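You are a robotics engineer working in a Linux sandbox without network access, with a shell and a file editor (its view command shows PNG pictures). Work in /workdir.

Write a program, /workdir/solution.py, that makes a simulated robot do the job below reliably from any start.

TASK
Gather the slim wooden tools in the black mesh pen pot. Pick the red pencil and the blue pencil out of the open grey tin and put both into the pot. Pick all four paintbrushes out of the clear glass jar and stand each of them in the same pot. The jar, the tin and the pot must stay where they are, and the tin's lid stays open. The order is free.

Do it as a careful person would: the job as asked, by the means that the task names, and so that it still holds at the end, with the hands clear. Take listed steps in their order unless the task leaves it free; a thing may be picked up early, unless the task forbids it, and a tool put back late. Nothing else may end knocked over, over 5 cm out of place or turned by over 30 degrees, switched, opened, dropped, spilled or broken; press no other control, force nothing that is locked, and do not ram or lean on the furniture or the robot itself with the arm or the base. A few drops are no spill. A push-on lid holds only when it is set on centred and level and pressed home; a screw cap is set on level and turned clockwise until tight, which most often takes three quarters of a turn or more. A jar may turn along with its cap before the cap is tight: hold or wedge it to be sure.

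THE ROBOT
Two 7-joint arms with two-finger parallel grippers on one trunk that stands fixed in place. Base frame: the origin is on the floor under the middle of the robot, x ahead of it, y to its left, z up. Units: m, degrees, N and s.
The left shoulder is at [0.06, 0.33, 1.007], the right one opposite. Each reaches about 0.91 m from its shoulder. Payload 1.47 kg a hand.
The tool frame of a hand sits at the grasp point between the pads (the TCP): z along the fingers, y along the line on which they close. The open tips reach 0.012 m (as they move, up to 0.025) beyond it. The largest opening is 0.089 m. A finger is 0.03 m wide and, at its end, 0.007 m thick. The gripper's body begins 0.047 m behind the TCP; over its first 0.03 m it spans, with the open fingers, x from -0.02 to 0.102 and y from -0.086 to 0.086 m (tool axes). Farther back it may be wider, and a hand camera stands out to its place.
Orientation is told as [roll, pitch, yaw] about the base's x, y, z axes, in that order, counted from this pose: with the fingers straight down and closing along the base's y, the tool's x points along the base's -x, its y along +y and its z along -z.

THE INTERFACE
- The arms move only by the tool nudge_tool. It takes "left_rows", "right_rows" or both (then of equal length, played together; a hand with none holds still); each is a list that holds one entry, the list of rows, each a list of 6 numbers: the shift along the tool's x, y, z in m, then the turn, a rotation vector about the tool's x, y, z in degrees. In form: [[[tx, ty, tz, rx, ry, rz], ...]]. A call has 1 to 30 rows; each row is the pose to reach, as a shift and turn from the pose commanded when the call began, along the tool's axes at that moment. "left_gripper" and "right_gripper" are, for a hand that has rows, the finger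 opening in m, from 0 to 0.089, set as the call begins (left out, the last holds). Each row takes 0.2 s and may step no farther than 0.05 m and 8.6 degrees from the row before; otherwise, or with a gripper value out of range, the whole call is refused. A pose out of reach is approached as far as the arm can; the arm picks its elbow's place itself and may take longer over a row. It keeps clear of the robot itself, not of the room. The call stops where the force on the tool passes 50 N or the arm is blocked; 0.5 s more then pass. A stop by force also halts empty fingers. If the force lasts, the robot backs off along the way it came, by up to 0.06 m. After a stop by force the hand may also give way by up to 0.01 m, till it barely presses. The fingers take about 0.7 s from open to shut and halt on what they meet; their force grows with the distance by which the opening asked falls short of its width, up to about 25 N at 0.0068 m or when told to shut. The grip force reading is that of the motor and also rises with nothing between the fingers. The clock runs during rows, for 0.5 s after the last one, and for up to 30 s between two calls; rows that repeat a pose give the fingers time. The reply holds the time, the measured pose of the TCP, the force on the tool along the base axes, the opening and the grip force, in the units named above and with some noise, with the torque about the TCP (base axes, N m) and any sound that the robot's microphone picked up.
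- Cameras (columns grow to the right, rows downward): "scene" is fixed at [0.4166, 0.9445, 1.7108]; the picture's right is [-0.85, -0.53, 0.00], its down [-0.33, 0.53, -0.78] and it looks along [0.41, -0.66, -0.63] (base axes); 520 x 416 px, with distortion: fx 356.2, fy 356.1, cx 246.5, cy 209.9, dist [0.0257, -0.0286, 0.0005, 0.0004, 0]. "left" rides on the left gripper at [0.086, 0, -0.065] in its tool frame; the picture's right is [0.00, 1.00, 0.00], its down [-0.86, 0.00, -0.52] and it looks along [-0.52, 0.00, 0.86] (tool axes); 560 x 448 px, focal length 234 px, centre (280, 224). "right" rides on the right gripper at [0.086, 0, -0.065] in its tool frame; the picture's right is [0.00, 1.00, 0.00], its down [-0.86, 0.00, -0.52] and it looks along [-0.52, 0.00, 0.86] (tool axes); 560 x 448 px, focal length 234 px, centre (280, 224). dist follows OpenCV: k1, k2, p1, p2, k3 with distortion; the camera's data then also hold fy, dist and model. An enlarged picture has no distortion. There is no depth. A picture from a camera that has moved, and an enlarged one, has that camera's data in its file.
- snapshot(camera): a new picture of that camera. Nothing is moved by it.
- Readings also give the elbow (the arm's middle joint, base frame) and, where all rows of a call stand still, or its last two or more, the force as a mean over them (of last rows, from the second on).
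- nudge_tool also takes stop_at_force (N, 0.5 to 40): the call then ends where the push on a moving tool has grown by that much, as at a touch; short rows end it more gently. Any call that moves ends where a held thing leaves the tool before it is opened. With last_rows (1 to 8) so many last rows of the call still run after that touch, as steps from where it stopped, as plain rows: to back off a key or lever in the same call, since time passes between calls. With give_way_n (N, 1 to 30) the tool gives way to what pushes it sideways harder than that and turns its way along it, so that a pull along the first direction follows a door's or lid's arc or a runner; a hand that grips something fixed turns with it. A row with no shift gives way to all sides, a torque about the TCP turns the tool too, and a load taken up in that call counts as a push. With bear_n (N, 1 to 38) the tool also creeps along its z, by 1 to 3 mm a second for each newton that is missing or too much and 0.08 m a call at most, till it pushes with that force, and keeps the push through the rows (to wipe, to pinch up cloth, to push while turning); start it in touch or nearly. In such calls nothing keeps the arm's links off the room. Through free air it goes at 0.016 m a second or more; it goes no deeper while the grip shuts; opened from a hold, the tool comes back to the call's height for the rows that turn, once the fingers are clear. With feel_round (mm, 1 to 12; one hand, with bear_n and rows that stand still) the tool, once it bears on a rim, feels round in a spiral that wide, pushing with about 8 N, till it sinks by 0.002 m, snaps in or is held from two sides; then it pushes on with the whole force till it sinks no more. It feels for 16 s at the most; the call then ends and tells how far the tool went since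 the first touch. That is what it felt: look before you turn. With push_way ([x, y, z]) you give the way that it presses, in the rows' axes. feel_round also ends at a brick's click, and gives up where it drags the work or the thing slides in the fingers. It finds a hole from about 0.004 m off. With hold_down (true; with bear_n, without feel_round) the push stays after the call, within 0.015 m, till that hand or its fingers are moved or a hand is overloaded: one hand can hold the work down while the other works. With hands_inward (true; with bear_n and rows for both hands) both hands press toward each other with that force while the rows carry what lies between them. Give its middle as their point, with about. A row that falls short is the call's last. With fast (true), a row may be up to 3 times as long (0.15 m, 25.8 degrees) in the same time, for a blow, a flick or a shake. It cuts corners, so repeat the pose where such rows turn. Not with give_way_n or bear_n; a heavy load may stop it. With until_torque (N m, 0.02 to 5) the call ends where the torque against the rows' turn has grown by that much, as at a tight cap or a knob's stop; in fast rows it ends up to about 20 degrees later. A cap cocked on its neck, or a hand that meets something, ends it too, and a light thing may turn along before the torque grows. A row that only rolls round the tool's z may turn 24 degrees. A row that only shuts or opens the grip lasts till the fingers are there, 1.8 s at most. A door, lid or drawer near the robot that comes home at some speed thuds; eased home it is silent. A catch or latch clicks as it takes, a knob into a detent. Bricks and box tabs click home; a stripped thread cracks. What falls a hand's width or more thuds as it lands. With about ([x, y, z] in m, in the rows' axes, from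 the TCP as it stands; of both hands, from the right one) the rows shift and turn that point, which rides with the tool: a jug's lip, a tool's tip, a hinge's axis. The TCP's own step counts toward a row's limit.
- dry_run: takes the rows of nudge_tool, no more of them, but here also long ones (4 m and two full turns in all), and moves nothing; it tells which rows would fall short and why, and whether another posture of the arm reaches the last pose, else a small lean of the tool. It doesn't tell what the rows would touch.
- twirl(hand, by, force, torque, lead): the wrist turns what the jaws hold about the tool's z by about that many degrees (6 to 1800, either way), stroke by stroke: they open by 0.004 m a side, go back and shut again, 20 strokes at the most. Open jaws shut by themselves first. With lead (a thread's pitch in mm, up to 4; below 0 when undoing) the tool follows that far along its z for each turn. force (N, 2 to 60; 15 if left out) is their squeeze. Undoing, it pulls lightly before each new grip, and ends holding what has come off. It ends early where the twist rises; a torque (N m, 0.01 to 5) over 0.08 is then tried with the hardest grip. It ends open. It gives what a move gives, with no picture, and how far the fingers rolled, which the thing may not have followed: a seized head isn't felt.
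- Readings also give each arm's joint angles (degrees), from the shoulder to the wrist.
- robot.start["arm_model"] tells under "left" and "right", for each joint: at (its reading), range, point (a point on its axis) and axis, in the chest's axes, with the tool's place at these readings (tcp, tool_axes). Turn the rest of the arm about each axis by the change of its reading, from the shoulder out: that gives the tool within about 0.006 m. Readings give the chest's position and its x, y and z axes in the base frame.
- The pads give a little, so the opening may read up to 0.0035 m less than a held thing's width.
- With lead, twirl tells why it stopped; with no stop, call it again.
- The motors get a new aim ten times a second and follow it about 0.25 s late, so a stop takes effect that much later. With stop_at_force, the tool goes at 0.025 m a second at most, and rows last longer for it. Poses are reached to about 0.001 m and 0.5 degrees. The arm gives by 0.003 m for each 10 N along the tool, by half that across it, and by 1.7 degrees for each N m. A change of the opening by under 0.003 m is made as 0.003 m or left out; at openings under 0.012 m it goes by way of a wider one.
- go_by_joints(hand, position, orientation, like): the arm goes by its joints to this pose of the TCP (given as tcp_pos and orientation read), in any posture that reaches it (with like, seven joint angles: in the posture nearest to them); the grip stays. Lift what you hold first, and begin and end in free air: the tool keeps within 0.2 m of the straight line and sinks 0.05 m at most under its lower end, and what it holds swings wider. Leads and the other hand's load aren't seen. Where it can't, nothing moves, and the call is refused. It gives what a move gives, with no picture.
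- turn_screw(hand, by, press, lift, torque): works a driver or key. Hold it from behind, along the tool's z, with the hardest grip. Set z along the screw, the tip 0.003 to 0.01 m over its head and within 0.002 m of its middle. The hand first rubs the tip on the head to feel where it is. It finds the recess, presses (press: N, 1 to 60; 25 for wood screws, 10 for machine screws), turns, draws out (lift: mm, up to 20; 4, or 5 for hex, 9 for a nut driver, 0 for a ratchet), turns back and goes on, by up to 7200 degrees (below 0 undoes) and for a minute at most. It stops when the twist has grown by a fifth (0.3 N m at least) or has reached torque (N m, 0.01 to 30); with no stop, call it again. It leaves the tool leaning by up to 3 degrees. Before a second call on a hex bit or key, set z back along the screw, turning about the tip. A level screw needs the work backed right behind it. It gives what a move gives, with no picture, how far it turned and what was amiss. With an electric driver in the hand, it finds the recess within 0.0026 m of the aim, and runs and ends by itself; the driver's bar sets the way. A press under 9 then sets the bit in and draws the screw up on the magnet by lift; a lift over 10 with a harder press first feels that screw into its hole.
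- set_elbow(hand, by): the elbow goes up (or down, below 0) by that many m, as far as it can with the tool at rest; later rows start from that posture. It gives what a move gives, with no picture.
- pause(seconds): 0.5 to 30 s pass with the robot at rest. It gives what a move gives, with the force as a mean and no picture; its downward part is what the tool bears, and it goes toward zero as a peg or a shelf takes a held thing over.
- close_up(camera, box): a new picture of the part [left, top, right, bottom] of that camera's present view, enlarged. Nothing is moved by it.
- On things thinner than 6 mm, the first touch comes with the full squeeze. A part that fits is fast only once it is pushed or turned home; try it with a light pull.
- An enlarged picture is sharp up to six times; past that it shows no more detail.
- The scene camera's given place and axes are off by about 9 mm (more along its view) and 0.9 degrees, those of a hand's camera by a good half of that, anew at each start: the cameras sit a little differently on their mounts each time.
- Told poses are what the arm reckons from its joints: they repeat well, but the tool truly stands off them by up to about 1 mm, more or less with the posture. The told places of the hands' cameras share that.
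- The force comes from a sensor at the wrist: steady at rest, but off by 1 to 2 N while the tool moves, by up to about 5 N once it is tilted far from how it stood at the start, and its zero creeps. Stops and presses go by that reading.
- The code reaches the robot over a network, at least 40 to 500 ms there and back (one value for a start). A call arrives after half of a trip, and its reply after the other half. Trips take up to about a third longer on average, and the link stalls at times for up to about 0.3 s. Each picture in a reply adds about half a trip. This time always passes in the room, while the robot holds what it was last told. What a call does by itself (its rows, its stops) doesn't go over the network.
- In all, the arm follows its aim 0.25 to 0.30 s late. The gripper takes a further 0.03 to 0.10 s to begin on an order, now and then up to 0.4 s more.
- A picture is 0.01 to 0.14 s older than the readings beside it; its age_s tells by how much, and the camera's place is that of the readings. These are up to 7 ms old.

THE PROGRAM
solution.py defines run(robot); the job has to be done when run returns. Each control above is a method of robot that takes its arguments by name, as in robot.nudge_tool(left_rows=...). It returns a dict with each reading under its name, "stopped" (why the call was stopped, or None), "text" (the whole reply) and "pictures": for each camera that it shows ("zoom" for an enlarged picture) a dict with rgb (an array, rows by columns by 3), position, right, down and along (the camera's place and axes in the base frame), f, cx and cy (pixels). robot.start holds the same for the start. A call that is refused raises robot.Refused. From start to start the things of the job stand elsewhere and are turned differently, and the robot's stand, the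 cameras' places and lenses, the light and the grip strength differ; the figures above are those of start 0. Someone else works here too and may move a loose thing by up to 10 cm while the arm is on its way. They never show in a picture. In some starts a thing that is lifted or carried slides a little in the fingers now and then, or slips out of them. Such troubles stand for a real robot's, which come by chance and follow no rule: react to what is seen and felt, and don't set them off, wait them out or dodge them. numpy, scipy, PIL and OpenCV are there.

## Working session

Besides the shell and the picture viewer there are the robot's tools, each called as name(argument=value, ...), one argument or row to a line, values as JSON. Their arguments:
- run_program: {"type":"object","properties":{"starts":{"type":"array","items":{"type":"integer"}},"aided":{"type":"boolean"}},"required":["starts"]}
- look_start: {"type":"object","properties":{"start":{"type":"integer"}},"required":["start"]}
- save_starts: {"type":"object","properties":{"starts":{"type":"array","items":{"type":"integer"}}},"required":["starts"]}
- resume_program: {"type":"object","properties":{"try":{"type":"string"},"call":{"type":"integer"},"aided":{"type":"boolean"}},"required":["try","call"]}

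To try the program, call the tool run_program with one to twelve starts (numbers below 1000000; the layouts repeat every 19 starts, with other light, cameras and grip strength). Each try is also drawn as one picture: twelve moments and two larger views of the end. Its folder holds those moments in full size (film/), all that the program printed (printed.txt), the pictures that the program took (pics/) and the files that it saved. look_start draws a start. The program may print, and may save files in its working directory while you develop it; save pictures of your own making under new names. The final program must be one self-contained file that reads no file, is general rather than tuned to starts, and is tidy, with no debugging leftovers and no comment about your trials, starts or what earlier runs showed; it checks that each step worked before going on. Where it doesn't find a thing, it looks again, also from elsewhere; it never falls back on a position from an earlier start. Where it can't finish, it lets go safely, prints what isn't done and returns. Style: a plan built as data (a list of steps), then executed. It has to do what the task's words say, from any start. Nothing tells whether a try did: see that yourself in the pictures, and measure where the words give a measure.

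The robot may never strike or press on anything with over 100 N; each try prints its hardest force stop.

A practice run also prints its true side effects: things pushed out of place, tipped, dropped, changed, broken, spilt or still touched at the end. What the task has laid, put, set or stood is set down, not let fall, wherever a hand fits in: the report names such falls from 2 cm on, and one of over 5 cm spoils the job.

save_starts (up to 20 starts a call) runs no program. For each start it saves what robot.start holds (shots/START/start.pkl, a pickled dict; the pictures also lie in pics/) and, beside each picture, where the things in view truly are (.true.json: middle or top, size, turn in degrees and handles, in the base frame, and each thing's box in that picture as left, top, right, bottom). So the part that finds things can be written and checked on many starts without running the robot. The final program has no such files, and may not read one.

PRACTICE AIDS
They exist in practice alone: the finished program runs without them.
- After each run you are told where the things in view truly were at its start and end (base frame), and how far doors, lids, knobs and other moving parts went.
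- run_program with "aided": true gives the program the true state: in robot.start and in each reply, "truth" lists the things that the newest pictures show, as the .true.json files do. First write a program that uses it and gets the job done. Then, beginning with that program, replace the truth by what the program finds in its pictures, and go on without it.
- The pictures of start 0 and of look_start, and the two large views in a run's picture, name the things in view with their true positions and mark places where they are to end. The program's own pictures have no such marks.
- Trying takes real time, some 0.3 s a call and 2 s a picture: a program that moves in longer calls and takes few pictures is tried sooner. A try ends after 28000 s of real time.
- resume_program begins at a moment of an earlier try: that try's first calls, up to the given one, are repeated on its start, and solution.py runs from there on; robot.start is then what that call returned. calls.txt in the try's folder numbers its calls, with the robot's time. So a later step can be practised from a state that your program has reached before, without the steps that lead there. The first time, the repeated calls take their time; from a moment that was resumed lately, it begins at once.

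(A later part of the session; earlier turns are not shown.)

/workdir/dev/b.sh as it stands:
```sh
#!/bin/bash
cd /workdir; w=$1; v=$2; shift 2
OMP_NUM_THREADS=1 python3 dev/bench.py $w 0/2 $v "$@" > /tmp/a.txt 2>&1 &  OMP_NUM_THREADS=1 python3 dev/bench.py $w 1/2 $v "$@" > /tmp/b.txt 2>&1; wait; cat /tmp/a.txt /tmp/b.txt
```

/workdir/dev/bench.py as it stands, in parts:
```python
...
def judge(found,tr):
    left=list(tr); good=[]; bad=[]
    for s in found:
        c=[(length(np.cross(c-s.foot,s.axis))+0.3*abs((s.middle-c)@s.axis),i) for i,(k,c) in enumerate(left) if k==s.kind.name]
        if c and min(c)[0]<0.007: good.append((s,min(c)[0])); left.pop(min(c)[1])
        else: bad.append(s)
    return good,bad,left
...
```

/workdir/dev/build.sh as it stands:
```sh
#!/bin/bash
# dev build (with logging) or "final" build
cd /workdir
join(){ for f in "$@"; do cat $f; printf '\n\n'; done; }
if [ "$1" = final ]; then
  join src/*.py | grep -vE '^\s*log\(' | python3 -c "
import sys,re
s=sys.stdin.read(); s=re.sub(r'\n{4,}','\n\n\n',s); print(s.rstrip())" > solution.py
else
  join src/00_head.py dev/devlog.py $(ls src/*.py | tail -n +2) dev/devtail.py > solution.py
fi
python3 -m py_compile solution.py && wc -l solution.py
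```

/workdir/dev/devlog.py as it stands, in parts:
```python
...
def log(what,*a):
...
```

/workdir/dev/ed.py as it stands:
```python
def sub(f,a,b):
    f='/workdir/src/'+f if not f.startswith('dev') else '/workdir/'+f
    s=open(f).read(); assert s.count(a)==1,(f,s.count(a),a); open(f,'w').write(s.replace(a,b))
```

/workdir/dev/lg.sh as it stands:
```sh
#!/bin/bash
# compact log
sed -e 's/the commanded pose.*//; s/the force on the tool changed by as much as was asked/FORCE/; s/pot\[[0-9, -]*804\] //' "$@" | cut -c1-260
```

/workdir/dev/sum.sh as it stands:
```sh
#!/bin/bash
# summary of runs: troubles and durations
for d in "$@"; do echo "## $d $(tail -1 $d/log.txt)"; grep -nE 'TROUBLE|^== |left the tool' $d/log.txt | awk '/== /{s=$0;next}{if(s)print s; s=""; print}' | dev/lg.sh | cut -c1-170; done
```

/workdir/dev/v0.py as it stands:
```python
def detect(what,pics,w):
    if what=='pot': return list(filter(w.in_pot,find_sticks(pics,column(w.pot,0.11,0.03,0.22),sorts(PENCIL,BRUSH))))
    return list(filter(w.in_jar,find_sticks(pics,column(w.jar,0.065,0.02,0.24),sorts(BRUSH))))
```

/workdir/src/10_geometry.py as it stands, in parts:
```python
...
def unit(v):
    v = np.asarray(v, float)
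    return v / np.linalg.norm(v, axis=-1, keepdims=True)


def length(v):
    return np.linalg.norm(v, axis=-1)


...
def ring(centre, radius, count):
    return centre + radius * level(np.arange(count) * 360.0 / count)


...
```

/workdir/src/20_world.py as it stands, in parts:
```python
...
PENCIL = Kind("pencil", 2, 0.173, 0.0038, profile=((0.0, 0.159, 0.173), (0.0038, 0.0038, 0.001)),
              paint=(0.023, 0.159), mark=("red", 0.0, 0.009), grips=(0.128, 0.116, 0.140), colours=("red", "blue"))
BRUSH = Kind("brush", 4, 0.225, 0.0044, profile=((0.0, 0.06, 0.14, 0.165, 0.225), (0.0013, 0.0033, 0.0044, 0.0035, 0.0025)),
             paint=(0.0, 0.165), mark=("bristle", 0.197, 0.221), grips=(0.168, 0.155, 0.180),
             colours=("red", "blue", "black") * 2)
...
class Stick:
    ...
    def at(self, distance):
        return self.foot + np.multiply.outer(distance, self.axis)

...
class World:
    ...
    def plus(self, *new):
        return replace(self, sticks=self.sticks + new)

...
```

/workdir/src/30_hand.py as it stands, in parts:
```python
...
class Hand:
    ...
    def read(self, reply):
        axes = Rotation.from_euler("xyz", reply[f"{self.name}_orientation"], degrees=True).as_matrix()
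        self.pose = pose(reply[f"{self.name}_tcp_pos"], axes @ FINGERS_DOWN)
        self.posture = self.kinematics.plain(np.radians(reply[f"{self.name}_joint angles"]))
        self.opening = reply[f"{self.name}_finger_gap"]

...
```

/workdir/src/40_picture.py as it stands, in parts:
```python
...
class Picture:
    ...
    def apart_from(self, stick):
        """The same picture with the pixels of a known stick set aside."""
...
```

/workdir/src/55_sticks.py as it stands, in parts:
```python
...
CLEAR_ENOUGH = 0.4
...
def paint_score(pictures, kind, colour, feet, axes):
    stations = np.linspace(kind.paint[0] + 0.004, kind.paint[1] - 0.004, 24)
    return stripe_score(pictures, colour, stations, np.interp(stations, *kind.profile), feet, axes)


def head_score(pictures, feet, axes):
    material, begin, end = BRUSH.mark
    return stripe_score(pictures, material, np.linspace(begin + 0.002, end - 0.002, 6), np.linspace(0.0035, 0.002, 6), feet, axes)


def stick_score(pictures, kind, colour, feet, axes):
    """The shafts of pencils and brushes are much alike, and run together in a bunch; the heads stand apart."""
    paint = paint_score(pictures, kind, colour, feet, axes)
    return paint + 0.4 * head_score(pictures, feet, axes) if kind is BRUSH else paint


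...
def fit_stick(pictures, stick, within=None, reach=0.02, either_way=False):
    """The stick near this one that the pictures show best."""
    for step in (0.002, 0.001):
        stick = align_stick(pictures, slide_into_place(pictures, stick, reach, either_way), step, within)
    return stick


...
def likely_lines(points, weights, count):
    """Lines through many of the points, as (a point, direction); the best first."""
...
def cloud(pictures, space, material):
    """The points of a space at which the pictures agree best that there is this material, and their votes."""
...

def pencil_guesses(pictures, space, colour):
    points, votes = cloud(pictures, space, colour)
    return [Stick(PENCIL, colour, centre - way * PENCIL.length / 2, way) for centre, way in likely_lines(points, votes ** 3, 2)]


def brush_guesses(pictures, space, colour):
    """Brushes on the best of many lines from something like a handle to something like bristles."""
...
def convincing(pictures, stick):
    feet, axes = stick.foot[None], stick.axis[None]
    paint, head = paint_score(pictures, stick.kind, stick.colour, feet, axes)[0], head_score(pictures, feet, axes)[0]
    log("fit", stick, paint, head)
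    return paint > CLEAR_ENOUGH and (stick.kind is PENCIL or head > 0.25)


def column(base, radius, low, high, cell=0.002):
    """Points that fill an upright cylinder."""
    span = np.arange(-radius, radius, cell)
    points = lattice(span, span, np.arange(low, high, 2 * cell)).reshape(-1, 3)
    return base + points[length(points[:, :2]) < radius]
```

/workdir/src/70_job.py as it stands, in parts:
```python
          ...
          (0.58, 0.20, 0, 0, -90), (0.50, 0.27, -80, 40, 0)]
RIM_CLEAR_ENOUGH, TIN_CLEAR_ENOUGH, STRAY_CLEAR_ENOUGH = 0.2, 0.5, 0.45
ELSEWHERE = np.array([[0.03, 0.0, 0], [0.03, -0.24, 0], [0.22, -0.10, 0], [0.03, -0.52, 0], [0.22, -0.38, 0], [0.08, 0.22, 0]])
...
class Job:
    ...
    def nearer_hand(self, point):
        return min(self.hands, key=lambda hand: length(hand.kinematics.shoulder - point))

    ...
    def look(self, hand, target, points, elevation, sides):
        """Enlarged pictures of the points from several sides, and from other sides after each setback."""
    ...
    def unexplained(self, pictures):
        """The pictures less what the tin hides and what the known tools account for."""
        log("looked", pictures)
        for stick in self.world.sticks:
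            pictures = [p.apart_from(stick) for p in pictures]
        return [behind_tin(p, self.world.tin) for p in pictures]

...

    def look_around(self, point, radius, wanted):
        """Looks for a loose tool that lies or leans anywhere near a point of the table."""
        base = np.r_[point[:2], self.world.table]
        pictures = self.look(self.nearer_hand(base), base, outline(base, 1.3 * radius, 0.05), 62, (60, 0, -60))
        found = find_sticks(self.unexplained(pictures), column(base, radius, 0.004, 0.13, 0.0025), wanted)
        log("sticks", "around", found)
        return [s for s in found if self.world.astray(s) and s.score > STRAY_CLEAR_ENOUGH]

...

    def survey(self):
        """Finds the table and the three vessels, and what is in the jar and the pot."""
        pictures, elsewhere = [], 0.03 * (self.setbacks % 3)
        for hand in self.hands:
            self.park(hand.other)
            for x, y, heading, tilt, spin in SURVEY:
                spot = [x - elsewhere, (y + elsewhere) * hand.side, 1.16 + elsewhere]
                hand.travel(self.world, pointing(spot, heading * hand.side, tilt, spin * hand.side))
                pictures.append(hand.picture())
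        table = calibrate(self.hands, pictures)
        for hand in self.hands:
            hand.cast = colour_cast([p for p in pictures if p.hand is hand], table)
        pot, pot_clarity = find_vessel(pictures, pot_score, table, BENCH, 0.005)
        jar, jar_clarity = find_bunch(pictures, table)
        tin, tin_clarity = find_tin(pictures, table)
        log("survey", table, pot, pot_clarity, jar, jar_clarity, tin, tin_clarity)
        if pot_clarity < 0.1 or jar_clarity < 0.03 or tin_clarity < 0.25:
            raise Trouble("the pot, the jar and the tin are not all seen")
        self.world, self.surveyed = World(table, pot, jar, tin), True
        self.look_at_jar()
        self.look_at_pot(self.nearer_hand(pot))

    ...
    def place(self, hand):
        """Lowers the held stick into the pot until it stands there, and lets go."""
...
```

View /workdir/dev/m.png

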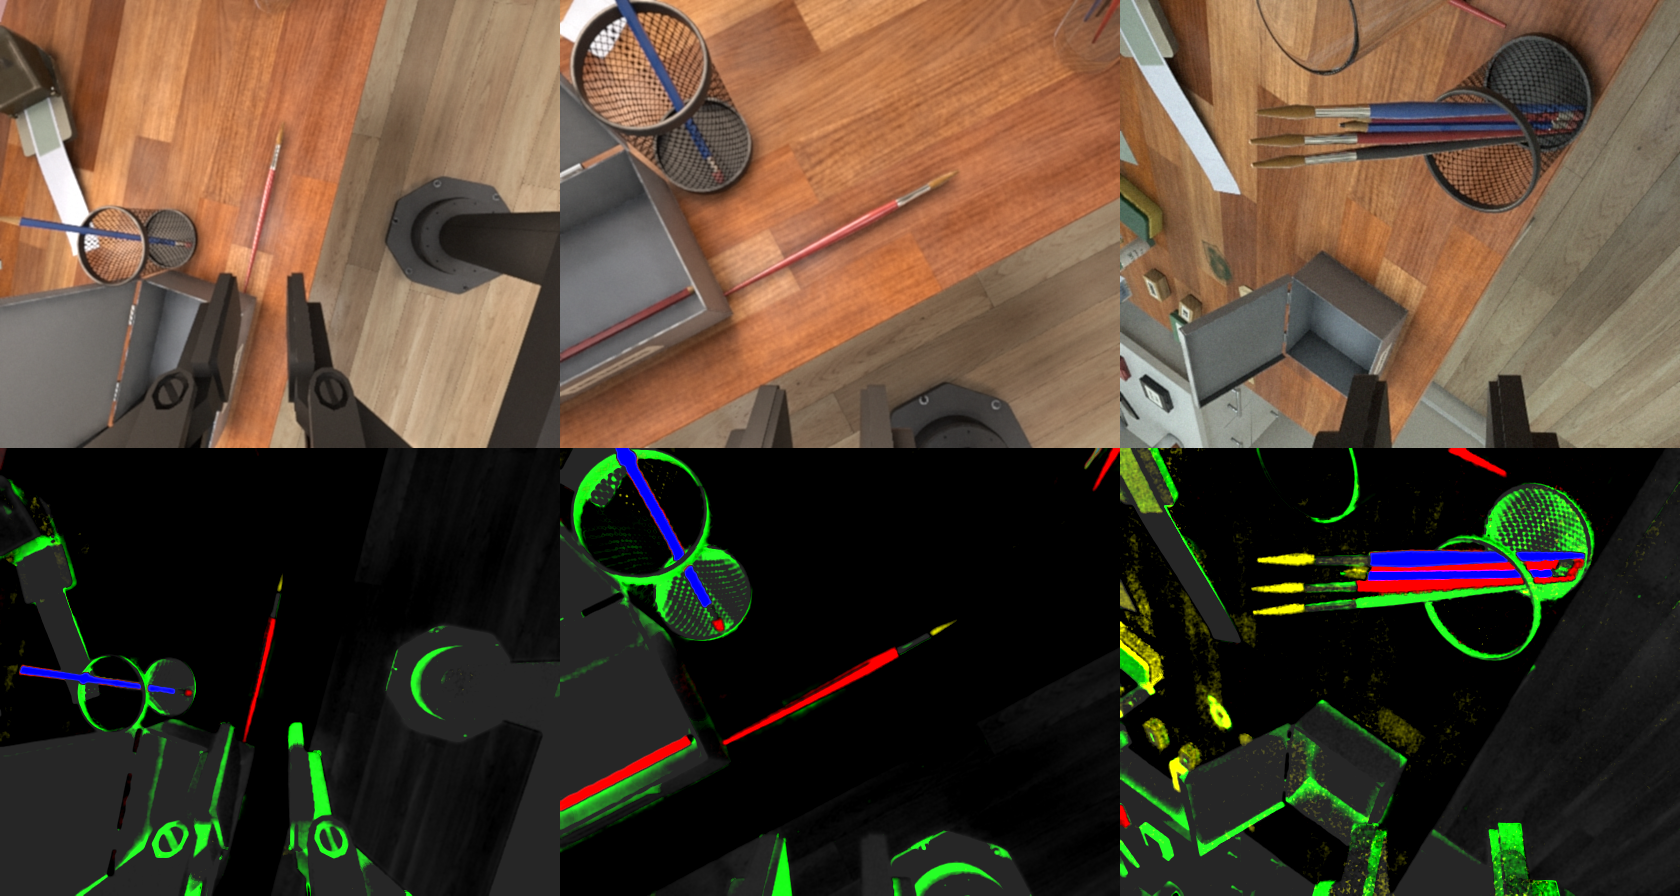

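```bash
cd /workdir && python3 - <<'EOF'
exec(open('/workdir/dev/ed.py').read())
s=open('/workdir/src/55_sticks.py').read()
a=s.index('def pencil_guesses'); b=s.index('def column(')
s=s[:a]+'''def brush_guesses(pictures, colour, handles, heads):
    """Brushes on the best of many lines from a cloud of handle points to a cloud of bristle points."""
    if not len(handles[0]) or not len(heads[0]):
        return []
    chance = np.random.default_rng(0)
    low, high = (points[chance.choice(len(points), 30000, p=votes ** 6 / (votes ** 6).sum())]
                 for points, votes in (handles, heads))
    apart = np.flatnonzero(np.abs(length(high - low) - 0.13) < 0.06)[:1500]
    if not len(apart):
        return []
    axes = unit(high[apart] - low[apart])
    feet = high[apart] - np.mean(BRUSH.mark[1:]) * axes
    best = np.argsort(-stick_score(pictures, BRUSH, colour, feet, axes))[:2]
    return [Stick(BRUSH, colour, feet[i], axes[i]) for i in best]


def convincing(pictures, stick):
    feet, axes = stick.foot[None], stick.axis[None]
    paint, head = paint_score(pictures, stick.kind, stick.colour, feet, axes)[0], head_score(pictures, feet, axes)[0]
    log("fit", stick, paint, head)
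    return paint > CLEAR_ENOUGH and (stick.kind is PENCIL or head > 0.15)


def likely_sticks(pictures, space, kind, colour, within):
    """Sticks of this kind and colour that the pictures show in a space; several may be the same one."""
    points, votes = shafts = cloud(pictures, space, colour)
    fits = [fit_stick(pictures, Stick(kind, colour, centre - way * kind.length / 2, way), within, 0.09, True)
            for centre, way in likely_lines(points, votes ** 3, 2)]
    if kind is BRUSH:
        guesses = brush_guesses(pictures, colour, shafts, cloud(pictures, space, "bristle"))
        fits += [fit_stick(pictures, guess, within) for guess in guesses]
    return [stick for stick in fits if convincing(pictures, stick)]


def find_sticks(pictures, space, wanted, within=None):
    """Up to one stick for each wanted (kind, colour) in a space; each claims its pixels, the brushes first."""
    found = []
    for kind in (BRUSH, PENCIL):
        colours = [colour for sort, colour in wanted if sort is kind]
        while fits := [stick for colour in dict.fromkeys(colours)
                       for stick in likely_sticks(pictures, space, kind, colour, within)]:
            best = max(fits, key=lambda stick: stick.score)
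            found.append(best)
            colours.remove(best.colour)
            pictures = [p.apart_from(best) for p in pictures]
    return found


'''+s[b:]
open('/workdir/src/55_sticks.py','w').write(s)
sub('70_job.py',' and s.score > STRAY_CLEAR_ENOUGH]',']')
sub('70_job.py','RIM_CLEAR_ENOUGH, TIN_CLEAR_ENOUGH, STRAY_CLEAR_ENOUGH = 0.2, 0.5, 0.45','RIM_CLEAR_ENOUGH, TIN_CLEAR_ENOUGH = 0.2, 0.5')
sub('dev/bench.py','if c and min(c)[0]<0.007','if c and min(c)[0]<(0.007 if s.kind is BRUSH else 0.013)')
EOF
dev/b.sh pot dev/v0.py runs/010_* runs/011_*; dev/build.sh
```

```text
010_start0 95 3 true 5 miss ['pencil'] bad []
011_start10 149 4 true 3 miss ['pencil'] bad ['blue brush 0.82 h0.16', 'blue brush 0.55 h0.20']
011_start10 165 4 true 4 miss ['pencil'] bad ['blue brush 0.71 h0.18']
011_start10 181 4 true 5 miss ['pencil', 'brush'] bad ['blue brush 0.67 h0.27', 'black brush 0.61 h0.54', 'black brush 0.49 h0.15']
011_start5 181 4 true 5 miss [] bad ['blue brush 0.78 h0.16']
looks 24 good 53 bad 7 miss 5 err mean 1.8 p90 2.8 score min 0.41 p5 0.84 t 3.3 paint,head mins [[0.57, 0.69, 0.69, 0.71], [0.39, 0.39, 0.41, 0.49]]
011_start13 184 4 true 4 miss ['pencil'] bad ['blue pencil 0.96 h-0.06']
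011_start13 211 4 true 4 miss ['pencil'] bad ['blue pencil 0.96 h-0.08']
looks 28 good 72 bad 2 miss 2 err mean 2.3 p90 4.0 score min 0.88 p5 0.90 t 3.0 paint,head mins [[0.64, 0.68, 0.69, 0.7], [0.4, 0.46, 0.53, 0.55]]
1790 solution.py
```

```bash
cd /workdir && python3 - <<'EOF'
exec(open('/workdir/dev/ed.py').read())
sub('55_sticks.py','''    points, votes = shafts = cloud(pictures, space, colour)
    fits = [fit_stick(pictures, Stick(kind, colour, centre - way * kind.length / 2, way), within, 0.09, True)
            for centre, way in likely_lines(points, votes ** 3, 2)]
    if kind is BRUSH:
        guesses = brush_guesses(pictures, colour, shafts, cloud(pictures, space, "bristle"))
        fits += [fit_stick(pictures, guess, within) for guess in guesses]
''','''    points, votes = shafts = cloud(pictures, space, colour)
    if kind is BRUSH:
        guesses = brush_guesses(pictures, colour, shafts, cloud(pictures, space, "bristle"))
        fits = [fit_stick(pictures, guess, within) for guess in guesses]
    else:
        fits = [fit_stick(pictures, Stick(kind, colour, centre - way * kind.length / 2, way), within, 0.09, True)
                for centre, way in likely_lines(points, votes ** 3, 2)]
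''')
sub('55_sticks.py','head > 0.15','head > 0.25')
s=open('/workdir/src/70_job.py').read()
a=s.index('    def look_around'); b=s.index('    def survey')
s=s[:a]+'''    def look_around(self, points, wanted):
        """Looks for loose tools that lie or lean anywhere among these points."""
        base = np.r_[points.mean(0)[:2], self.world.table]
        pictures = self.look(self.nearer_hand(base), base, points, 62, (60, 0, -60))
        space = column(base, length((points - base)[:, :2]).max(), 0.004, 0.14, 0.0025)
        found = find_sticks(self.unexplained(pictures), space, wanted)
        log("sticks", "around", found)
        return list(filter(self.world.astray, found))

    def search(self, kind, colours, place):
        """Looks for a stray tool around a place: from afar for any painted shaft, then from close by for the tool."""
        shafts = [(PENCIL, colour) for colour in dict.fromkeys(colours)]
        for shaft in self.look_around(ring(np.r_[place[:2], self.world.table], 0.24, 8), shafts):
            for stick in self.look_around(shaft.at(np.array([-0.07, 0.24])), [(kind, shaft.colour)]):
                self.world, self.lost = self.world.plus(stick), stick
                return

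'''+s[b:]
open('/workdir/src/70_job.py','w').write(s)
EOF
dev/b.sh pot dev/v0.py runs/010_* runs/011_*; dev/build.sh
```

```text
011_start5 181 4 true 5 miss ['pencil'] bad ['blue pencil 0.96 h0.07']
looks 24 good 57 bad 1 miss 1 err mean 2.2 p90 3.4 score min 0.42 p5 0.82 t 2.2 paint,head mins [[0.55, 0.56, 0.68, 0.69], [0.37, 0.38, 0.39, 0.43]]
looks 28 good 74 bad 0 miss 0 err mean 2.7 p90 7.8 score min 0.88 p5 0.90 t 2.2 paint,head mins [[0.64, 0.68, 0.69, 0.7], [0.39, 0.45, 0.52, 0.54]]
1794 solution.py
```

run_program(
  starts=[5,9,10,13],
  aided=true,
)

```text
start 5: the program crashed; ended at 349 s after 151 calls; force stops 0; side effects: pencil is still touched; picture: runs/012_start5/film.png
truly, at the start (base frame, m): art brush middle [0.631, -0.23, 0.926], turned -72.0 degrees; pen pot top [0.634, -0.064, 0.804], turned 83.0 degrees; display stand middle [1.235, 0.604, 0.935], turned 95.0 degrees; art brush middle [0.642, -0.224, 0.926], turned -40.0 degrees; art brush middle [0.647, -0.207, 0.926], turned 7.0 degrees; art brush middle [0.64, -0.197, 0.924], turned 4.0 degrees; pencil middle [0.622, 0.27, 0.806], turned -90.0 degrees; pencil middle [0.588, 0.27, 0.806], turned -90.0 degrees; brush jar middle [0.625, -0.21, 0.875], turned -90.0 degrees; cash tin lid middle [0.706, 0.27, 0.924], turned to 105.0 degrees (shut 0.0, open 105.0); cash tin middle [0.622, 0.27, 0.829], turned -90.0 degrees; pen pot middle [0.634, -0.064, 0.849], turned 83.0 degrees
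truly, at the end (base frame, m): art brush middle [0.631, -0.23, 0.926], turned -72.0 degrees; display stand middle [1.235, 0.604, 0.935], turned 95.0 degrees; art brush middle [0.642, -0.224, 0.926], turned -40.0 degrees; art brush middle [0.647, -0.207, 0.926], turned 7.0 degrees; art brush middle [0.64, -0.197, 0.924], turned 4.0 degrees; pencil middle [0.65, -0.064, 0.876], turned 13.0 degrees; pencil middle [0.711, -0.036, 1.029], turned 10.0 degrees; pen pot middle [0.634, -0.064, 0.849], turned 83.0 degrees; brush jar middle [0.625, -0.21, 0.875], turned -90.0 degrees; cash tin lid middle [0.707, 0.27, 0.924], turned to 105.0 degrees (shut 0.0, open 105.0); holder strip middle [0.901, 0.075, 0.809], its own corners [[0.809, 0.176, 0.802], [0.949, -0.051, 0.813], [0.992, -0.024, 0.813], [0.852, 0.203, 0.802]], 100% lying open; tag topper punch lever middle [0.974, -0.044, 0.836], turned to -0.0 degrees (shut 0.0, open 11.0); tag topper punch middle [0.959, -0.018, 0.812], turned -59.0 degrees; cash tin middle [0.623, 0.27, 0.829], turned -90.0 degrees; holder strip middle [0.906, -0.275, 0.801], its own corners [[0.772, -0.303, 0.806], [1.039, -0.298, 0.8], [1.038, -0.247, 0.8], [0.772, -0.252, 0.806]], 100% lying open
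truly, parts that move: cash tin lid turns from 0 (shut) to 105 (open) degrees: 105 at the start, 105 to 105 on the way, 105 at the end; tag topper punch lever turns from 0 (shut) to 11 (open) degrees: -0 at the start, -0 to -0 on the way, -0 at the end
Traceback (most recent call last):
  File "solution.py", line 1790, in run
    try: _run(Spy(robot))
         ~~~~^^^^^^^^^^^^
  File "solution.py", line 1778, in run
    action(job, *arguments)
    ~~~~~~^^^^^^^^^^^^^^^^^
  File "solution.py", line 1736, in gather
    self.place(hand)
    ~~~~~~~~~~^^^^^^
  File "solution.py", line 1666, in place
    self.check_load(hand, slide)
    ~~~~~~~~~~~~~~~^^^^^^^^^^^^^
  File "solution.py", line 1647, in check_load
    base, clarity = find_vessel(pictures, pot_score, world.table, around(world.pot, 0.11), 0.003)
                    ~~~~~~~~~~~^^^^^^^^^^^^^^^^^^^^^^^^^^^^^^^^^^^^^^^^^^^^^^^^^^^^^^^^^^^^^^^^^^
  File "solution.py", line 918, in find_vessel
    values = np.concatenate([score(pictures, part) for part in np.array_split(bases, len(bases) // 4000 + 1)])
                             ~~~~~^^^^^^^^^^^^^^^^
  File "solution.py", line 903, in pot_score
    plain = average(pictures, bottom, lambda p: p.sample(p.maps["grey"], bottom))
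  File "solution.py", line 887, in average
    total = (np.array([measure(p) for p in pictures]) * shown).sum((0, -1))
                       ~~~~~~~^^^
  File "solution.py", line 903, in <lambda>
    plain = average(pictures, bottom, lambda p: p.sample(p.maps["grey"], bottom))
                                                         ^^^^^^
  File "solution.py", line 748, in maps
    maps = {"red": self.thin(np.maximum(np.minimum(red - 2 * green + blue, red - green), 0), 0.2, 0.8),
                   ~~~~~~~~~^^^^^^^^^^^^^^^^^^^^^^^^^^^^^^^^^^^^^^^^^^^^^^^^^^^^^^^^^^^^^^^^^^^^^^^^^^
  File "solution.py", line 741, in thin
    disc = cv2.getStructuringElement(cv2.MORPH_ELLIPSE, (size, size))
cv2.error: OpenCV(4.12.0) /io/opencv/modules/imgproc/src/filterengine.hpp:367: error: (-215:Assertion failed) anchor.inside(Rect(0, 0, ksize.width, ksize.height)) in function 'normalizeAnchor'

start 9: the program ran to its end; ended at 681 s after 289 calls; force stops 0; side effects: none; picture: runs/012_start9/film.png
truly, at the start (base frame, m): art brush middle [0.681, -0.23, 0.926], turned -72.0 degrees; pen pot top [0.575, -0.178, 0.804], turned -169.0 degrees; display stand middle [1.334, 0.611, 0.935], turned -94.0 degrees; art brush middle [0.692, -0.224, 0.926], turned -40.0 degrees; art brush middle [0.697, -0.207, 0.926], turned 7.0 degrees; art brush middle [0.69, -0.196, 0.924], turned 4.0 degrees; pencil middle [0.672, 0.27, 0.806], turned -90.0 degrees; pencil middle [0.638, 0.27, 0.806], turned -90.0 degrees; pen pot middle [0.575, -0.178, 0.849], turned -169.0 degrees
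truly, at the end (base frame, m): art brush middle [0.606, -0.174, 0.897], turned -6.0 degrees; pen pot top [0.575, -0.178, 0.804], turned -170.0 degrees; display stand middle [1.334, 0.611, 0.935], turned -94.0 degrees; art brush middle [0.604, -0.166, 0.898], turned -2.0 degrees; art brush middle [0.601, -0.158, 0.901], turned 4.0 degrees; art brush middle [0.602, -0.197, 0.9], turned -9.0 degrees; pencil middle [0.591, -0.181, 0.876], turned -7.0 degrees; pencil middle [0.59, -0.188, 0.876], turned -7.0 degrees
truly, parts that move: cash tin lid turns from 0 (shut) to 105 (open) degrees: 105 at the start, 105 to 105 on the way, 105 at the end; tag topper punch lever turns from 0 (shut) to 11 (open) degrees: -0 at the start, -0 to -0 on the way, -0 at the end

start 10: the program ran to its end; ended at 694 s after 290 calls; force stops 0; side effects: none; picture: runs/012_start10/film.png
truly, at the start (base frame, m): art brush middle [0.631, -0.23, 0.926], turned -72.0 degrees; pen pot top [0.747, 0.133, 0.804], turned 175.0 degrees; display stand middle [1.251, 0.586, 0.935], turned -109.0 degrees; art brush middle [0.642, -0.224, 0.926], turned -40.0 degrees; art brush middle [0.647, -0.207, 0.926], turned 7.0 degrees; art brush middle [0.64, -0.197, 0.924], turned 4.0 degrees; pencil middle [0.622, 0.27, 0.806], turned -90.0 degrees; pencil middle [0.588, 0.27, 0.806], turned -90.0 degrees; cash tin lid middle [0.706, 0.27, 0.924], turned to 105.0 degrees (shut 0.0, open 105.0); cash tin middle [0.622, 0.27, 0.829], turned -90.0 degrees; pen pot middle [0.747, 0.133, 0.849], turned 175.0 degrees
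truly, at the end (base frame, m): art brush middle [0.775, 0.143, 0.896], turned 20.0 degrees; pen pot top [0.747, 0.133, 0.804], turned 175.0 degrees; display stand middle [1.251, 0.586, 0.935], turned -109.0 degrees; art brush middle [0.777, 0.134, 0.898], turned 20.0 degrees; art brush middle [0.779, 0.126, 0.9], turned 16.0 degrees; art brush middle [0.765, 0.162, 0.901], turned 22.0 degrees; pencil middle [0.76, 0.143, 0.876], turned 25.0 degrees; pencil middle [0.757, 0.15, 0.878], turned 24.0 degrees; cash tin lid middle [0.706, 0.27, 0.924], turned to 105.0 degrees (shut 0.0, open 105.0); brush jar middle [0.625, -0.21, 0.875], turned -90.0 degrees; cash tin middle [0.622, 0.27, 0.829], turned -90.0 degrees
truly, parts that move: cash tin lid turns from 0 (shut) to 105 (open) degrees: 105 at the start, 105 to 105 on the way, 105 at the end; tag topper punch lever turns from 0 (shut) to 11 (open) degrees: -0 at the start, -0 to -0 on the way, -0 at the end

start 13: the program ran to its end; ended at 660 s after 230 calls; force stops 0; side effects: none; picture: runs/012_start13/film.png
truly, at the start (base frame, m): art brush middle [0.631, -0.28, 0.926], turned -72.0 degrees; pen pot top [0.547, -0.095, 0.804], turned -77.0 degrees; display stand middle [1.253, 0.555, 0.935], turned -90.0 degrees; art brush middle [0.642, -0.274, 0.926], turned -40.0 degrees; art brush middle [0.647, -0.257, 0.926], turned 7.0 degrees; art brush middle [0.64, -0.247, 0.924], turned 4.0 degrees; pencil middle [0.622, 0.22, 0.806], turned -90.0 degrees; pencil middle [0.588, 0.22, 0.806], turned -90.0 degrees; pen pot middle [0.547, -0.095, 0.849], turned -77.0 degrees; cash tin lid middle [0.706, 0.22, 0.924], turned to 105.0 degrees (shut 0.0, open 105.0); brush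 jar middle [0.625, -0.26, 0.875], turned -90.0 degrees
truly, at the end (base frame, m): art brush middle [0.577, -0.09, 0.897], turned -2.0 degrees; pen pot top [0.547, -0.095, 0.804], turned -77.0 degrees; display stand middle [1.253, 0.555, 0.935], turned -90.0 degrees; art brush middle [0.575, -0.082, 0.898], turned 2.0 degrees; art brush middle [0.571, -0.073, 0.901], turned 10.0 degrees; art brush middle [0.64, -0.247, 0.924], turned 4.0 degrees; pencil middle [0.563, -0.097, 0.876], turned -2.0 degrees; pencil middle [0.563, -0.105, 0.876], turned -2.0 degrees; pen pot middle [0.547, -0.095, 0.849], turned -77.0 degrees; cash tin lid middle [0.706, 0.22, 0.924], turned to 105.0 degrees (shut 0.0, open 105.0); brush jar middle [0.625, -0.26, 0.875], turned -90.0 degrees; cash tin middle [0.622, 0.22, 0.829], turned -90.0 degrees
truly, parts that move: cash tin lid turns from 0 (shut) to 105 (open) degrees: 105 at the start, 105 to 105 on the way, 105 at the end; tag topper punch lever turns from 0 (shut) to 11 (open) degrees: -0 at the start, -0 to -0 on the way, -0 at the end
Not done: stand paintbrush 3 of 4 in the pot: the right hand finds no places to look from
Not done: stand paintbrush 4 of 4 in the pot: the right hand finds no places to look from
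Not done: take the hands away: there is no clear way for the left hand
```

```bash
cd /workdir; dev/sum.sh runs/012_*
```

```text
## runs/012_start10 end real 722 s
## runs/012_start13 end real 1148 s
210:== stand paintbrush 3 of 4 in the pot (real 504 s, pic 80)
232:  TROUBLE there is no clear way for the right hand
258:  TROUBLE the right hand finds no places to look from
259:  TROUBLE the right hand finds no places to look from
260:  TROUBLE the right hand finds no places to look from
261:  TROUBLE the right hand finds no places to look from
262:== stand paintbrush 4 of 4 in the pot (real 890 s, pic 95)
263:  TROUBLE the right hand finds no places to look from
264:  TROUBLE the right hand finds no places to look from
265:  TROUBLE the right hand finds no places to look from
266:  TROUBLE the right hand finds no places to look from
267:  TROUBLE the right hand finds no places to look from
268:== take the hands away (real 1141 s, pic 95)
269:  TROUBLE there is no clear way for the left hand
270:  TROUBLE there is no clear way for the right hand
271:  TROUBLE there is no clear way for the left hand
272:  TROUBLE there is no clear way for the right hand
273:  TROUBLE there is no clear way for the left hand
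## runs/012_start5 end real 346 s
76:== put the red pencil into the pot (real 167 s, pic 33)
94:    play l t=219.2 [676, 94, 1038] miss 2.1 0.4 gap 0.0 F [0.5, 0.0, 0.3] [66, 27, -42, 91, -34, 51, 34] stopped in row 20 (left hand): the held thing left the tool; 
95:  TROUBLE the left hand was stopped on its way
## runs/012_start9 end real 726 s
220:== stand paintbrush 3 of 4 in the pot (real 455 s, pic 80)
243:  TROUBLE there is no clear way for the right hand
```

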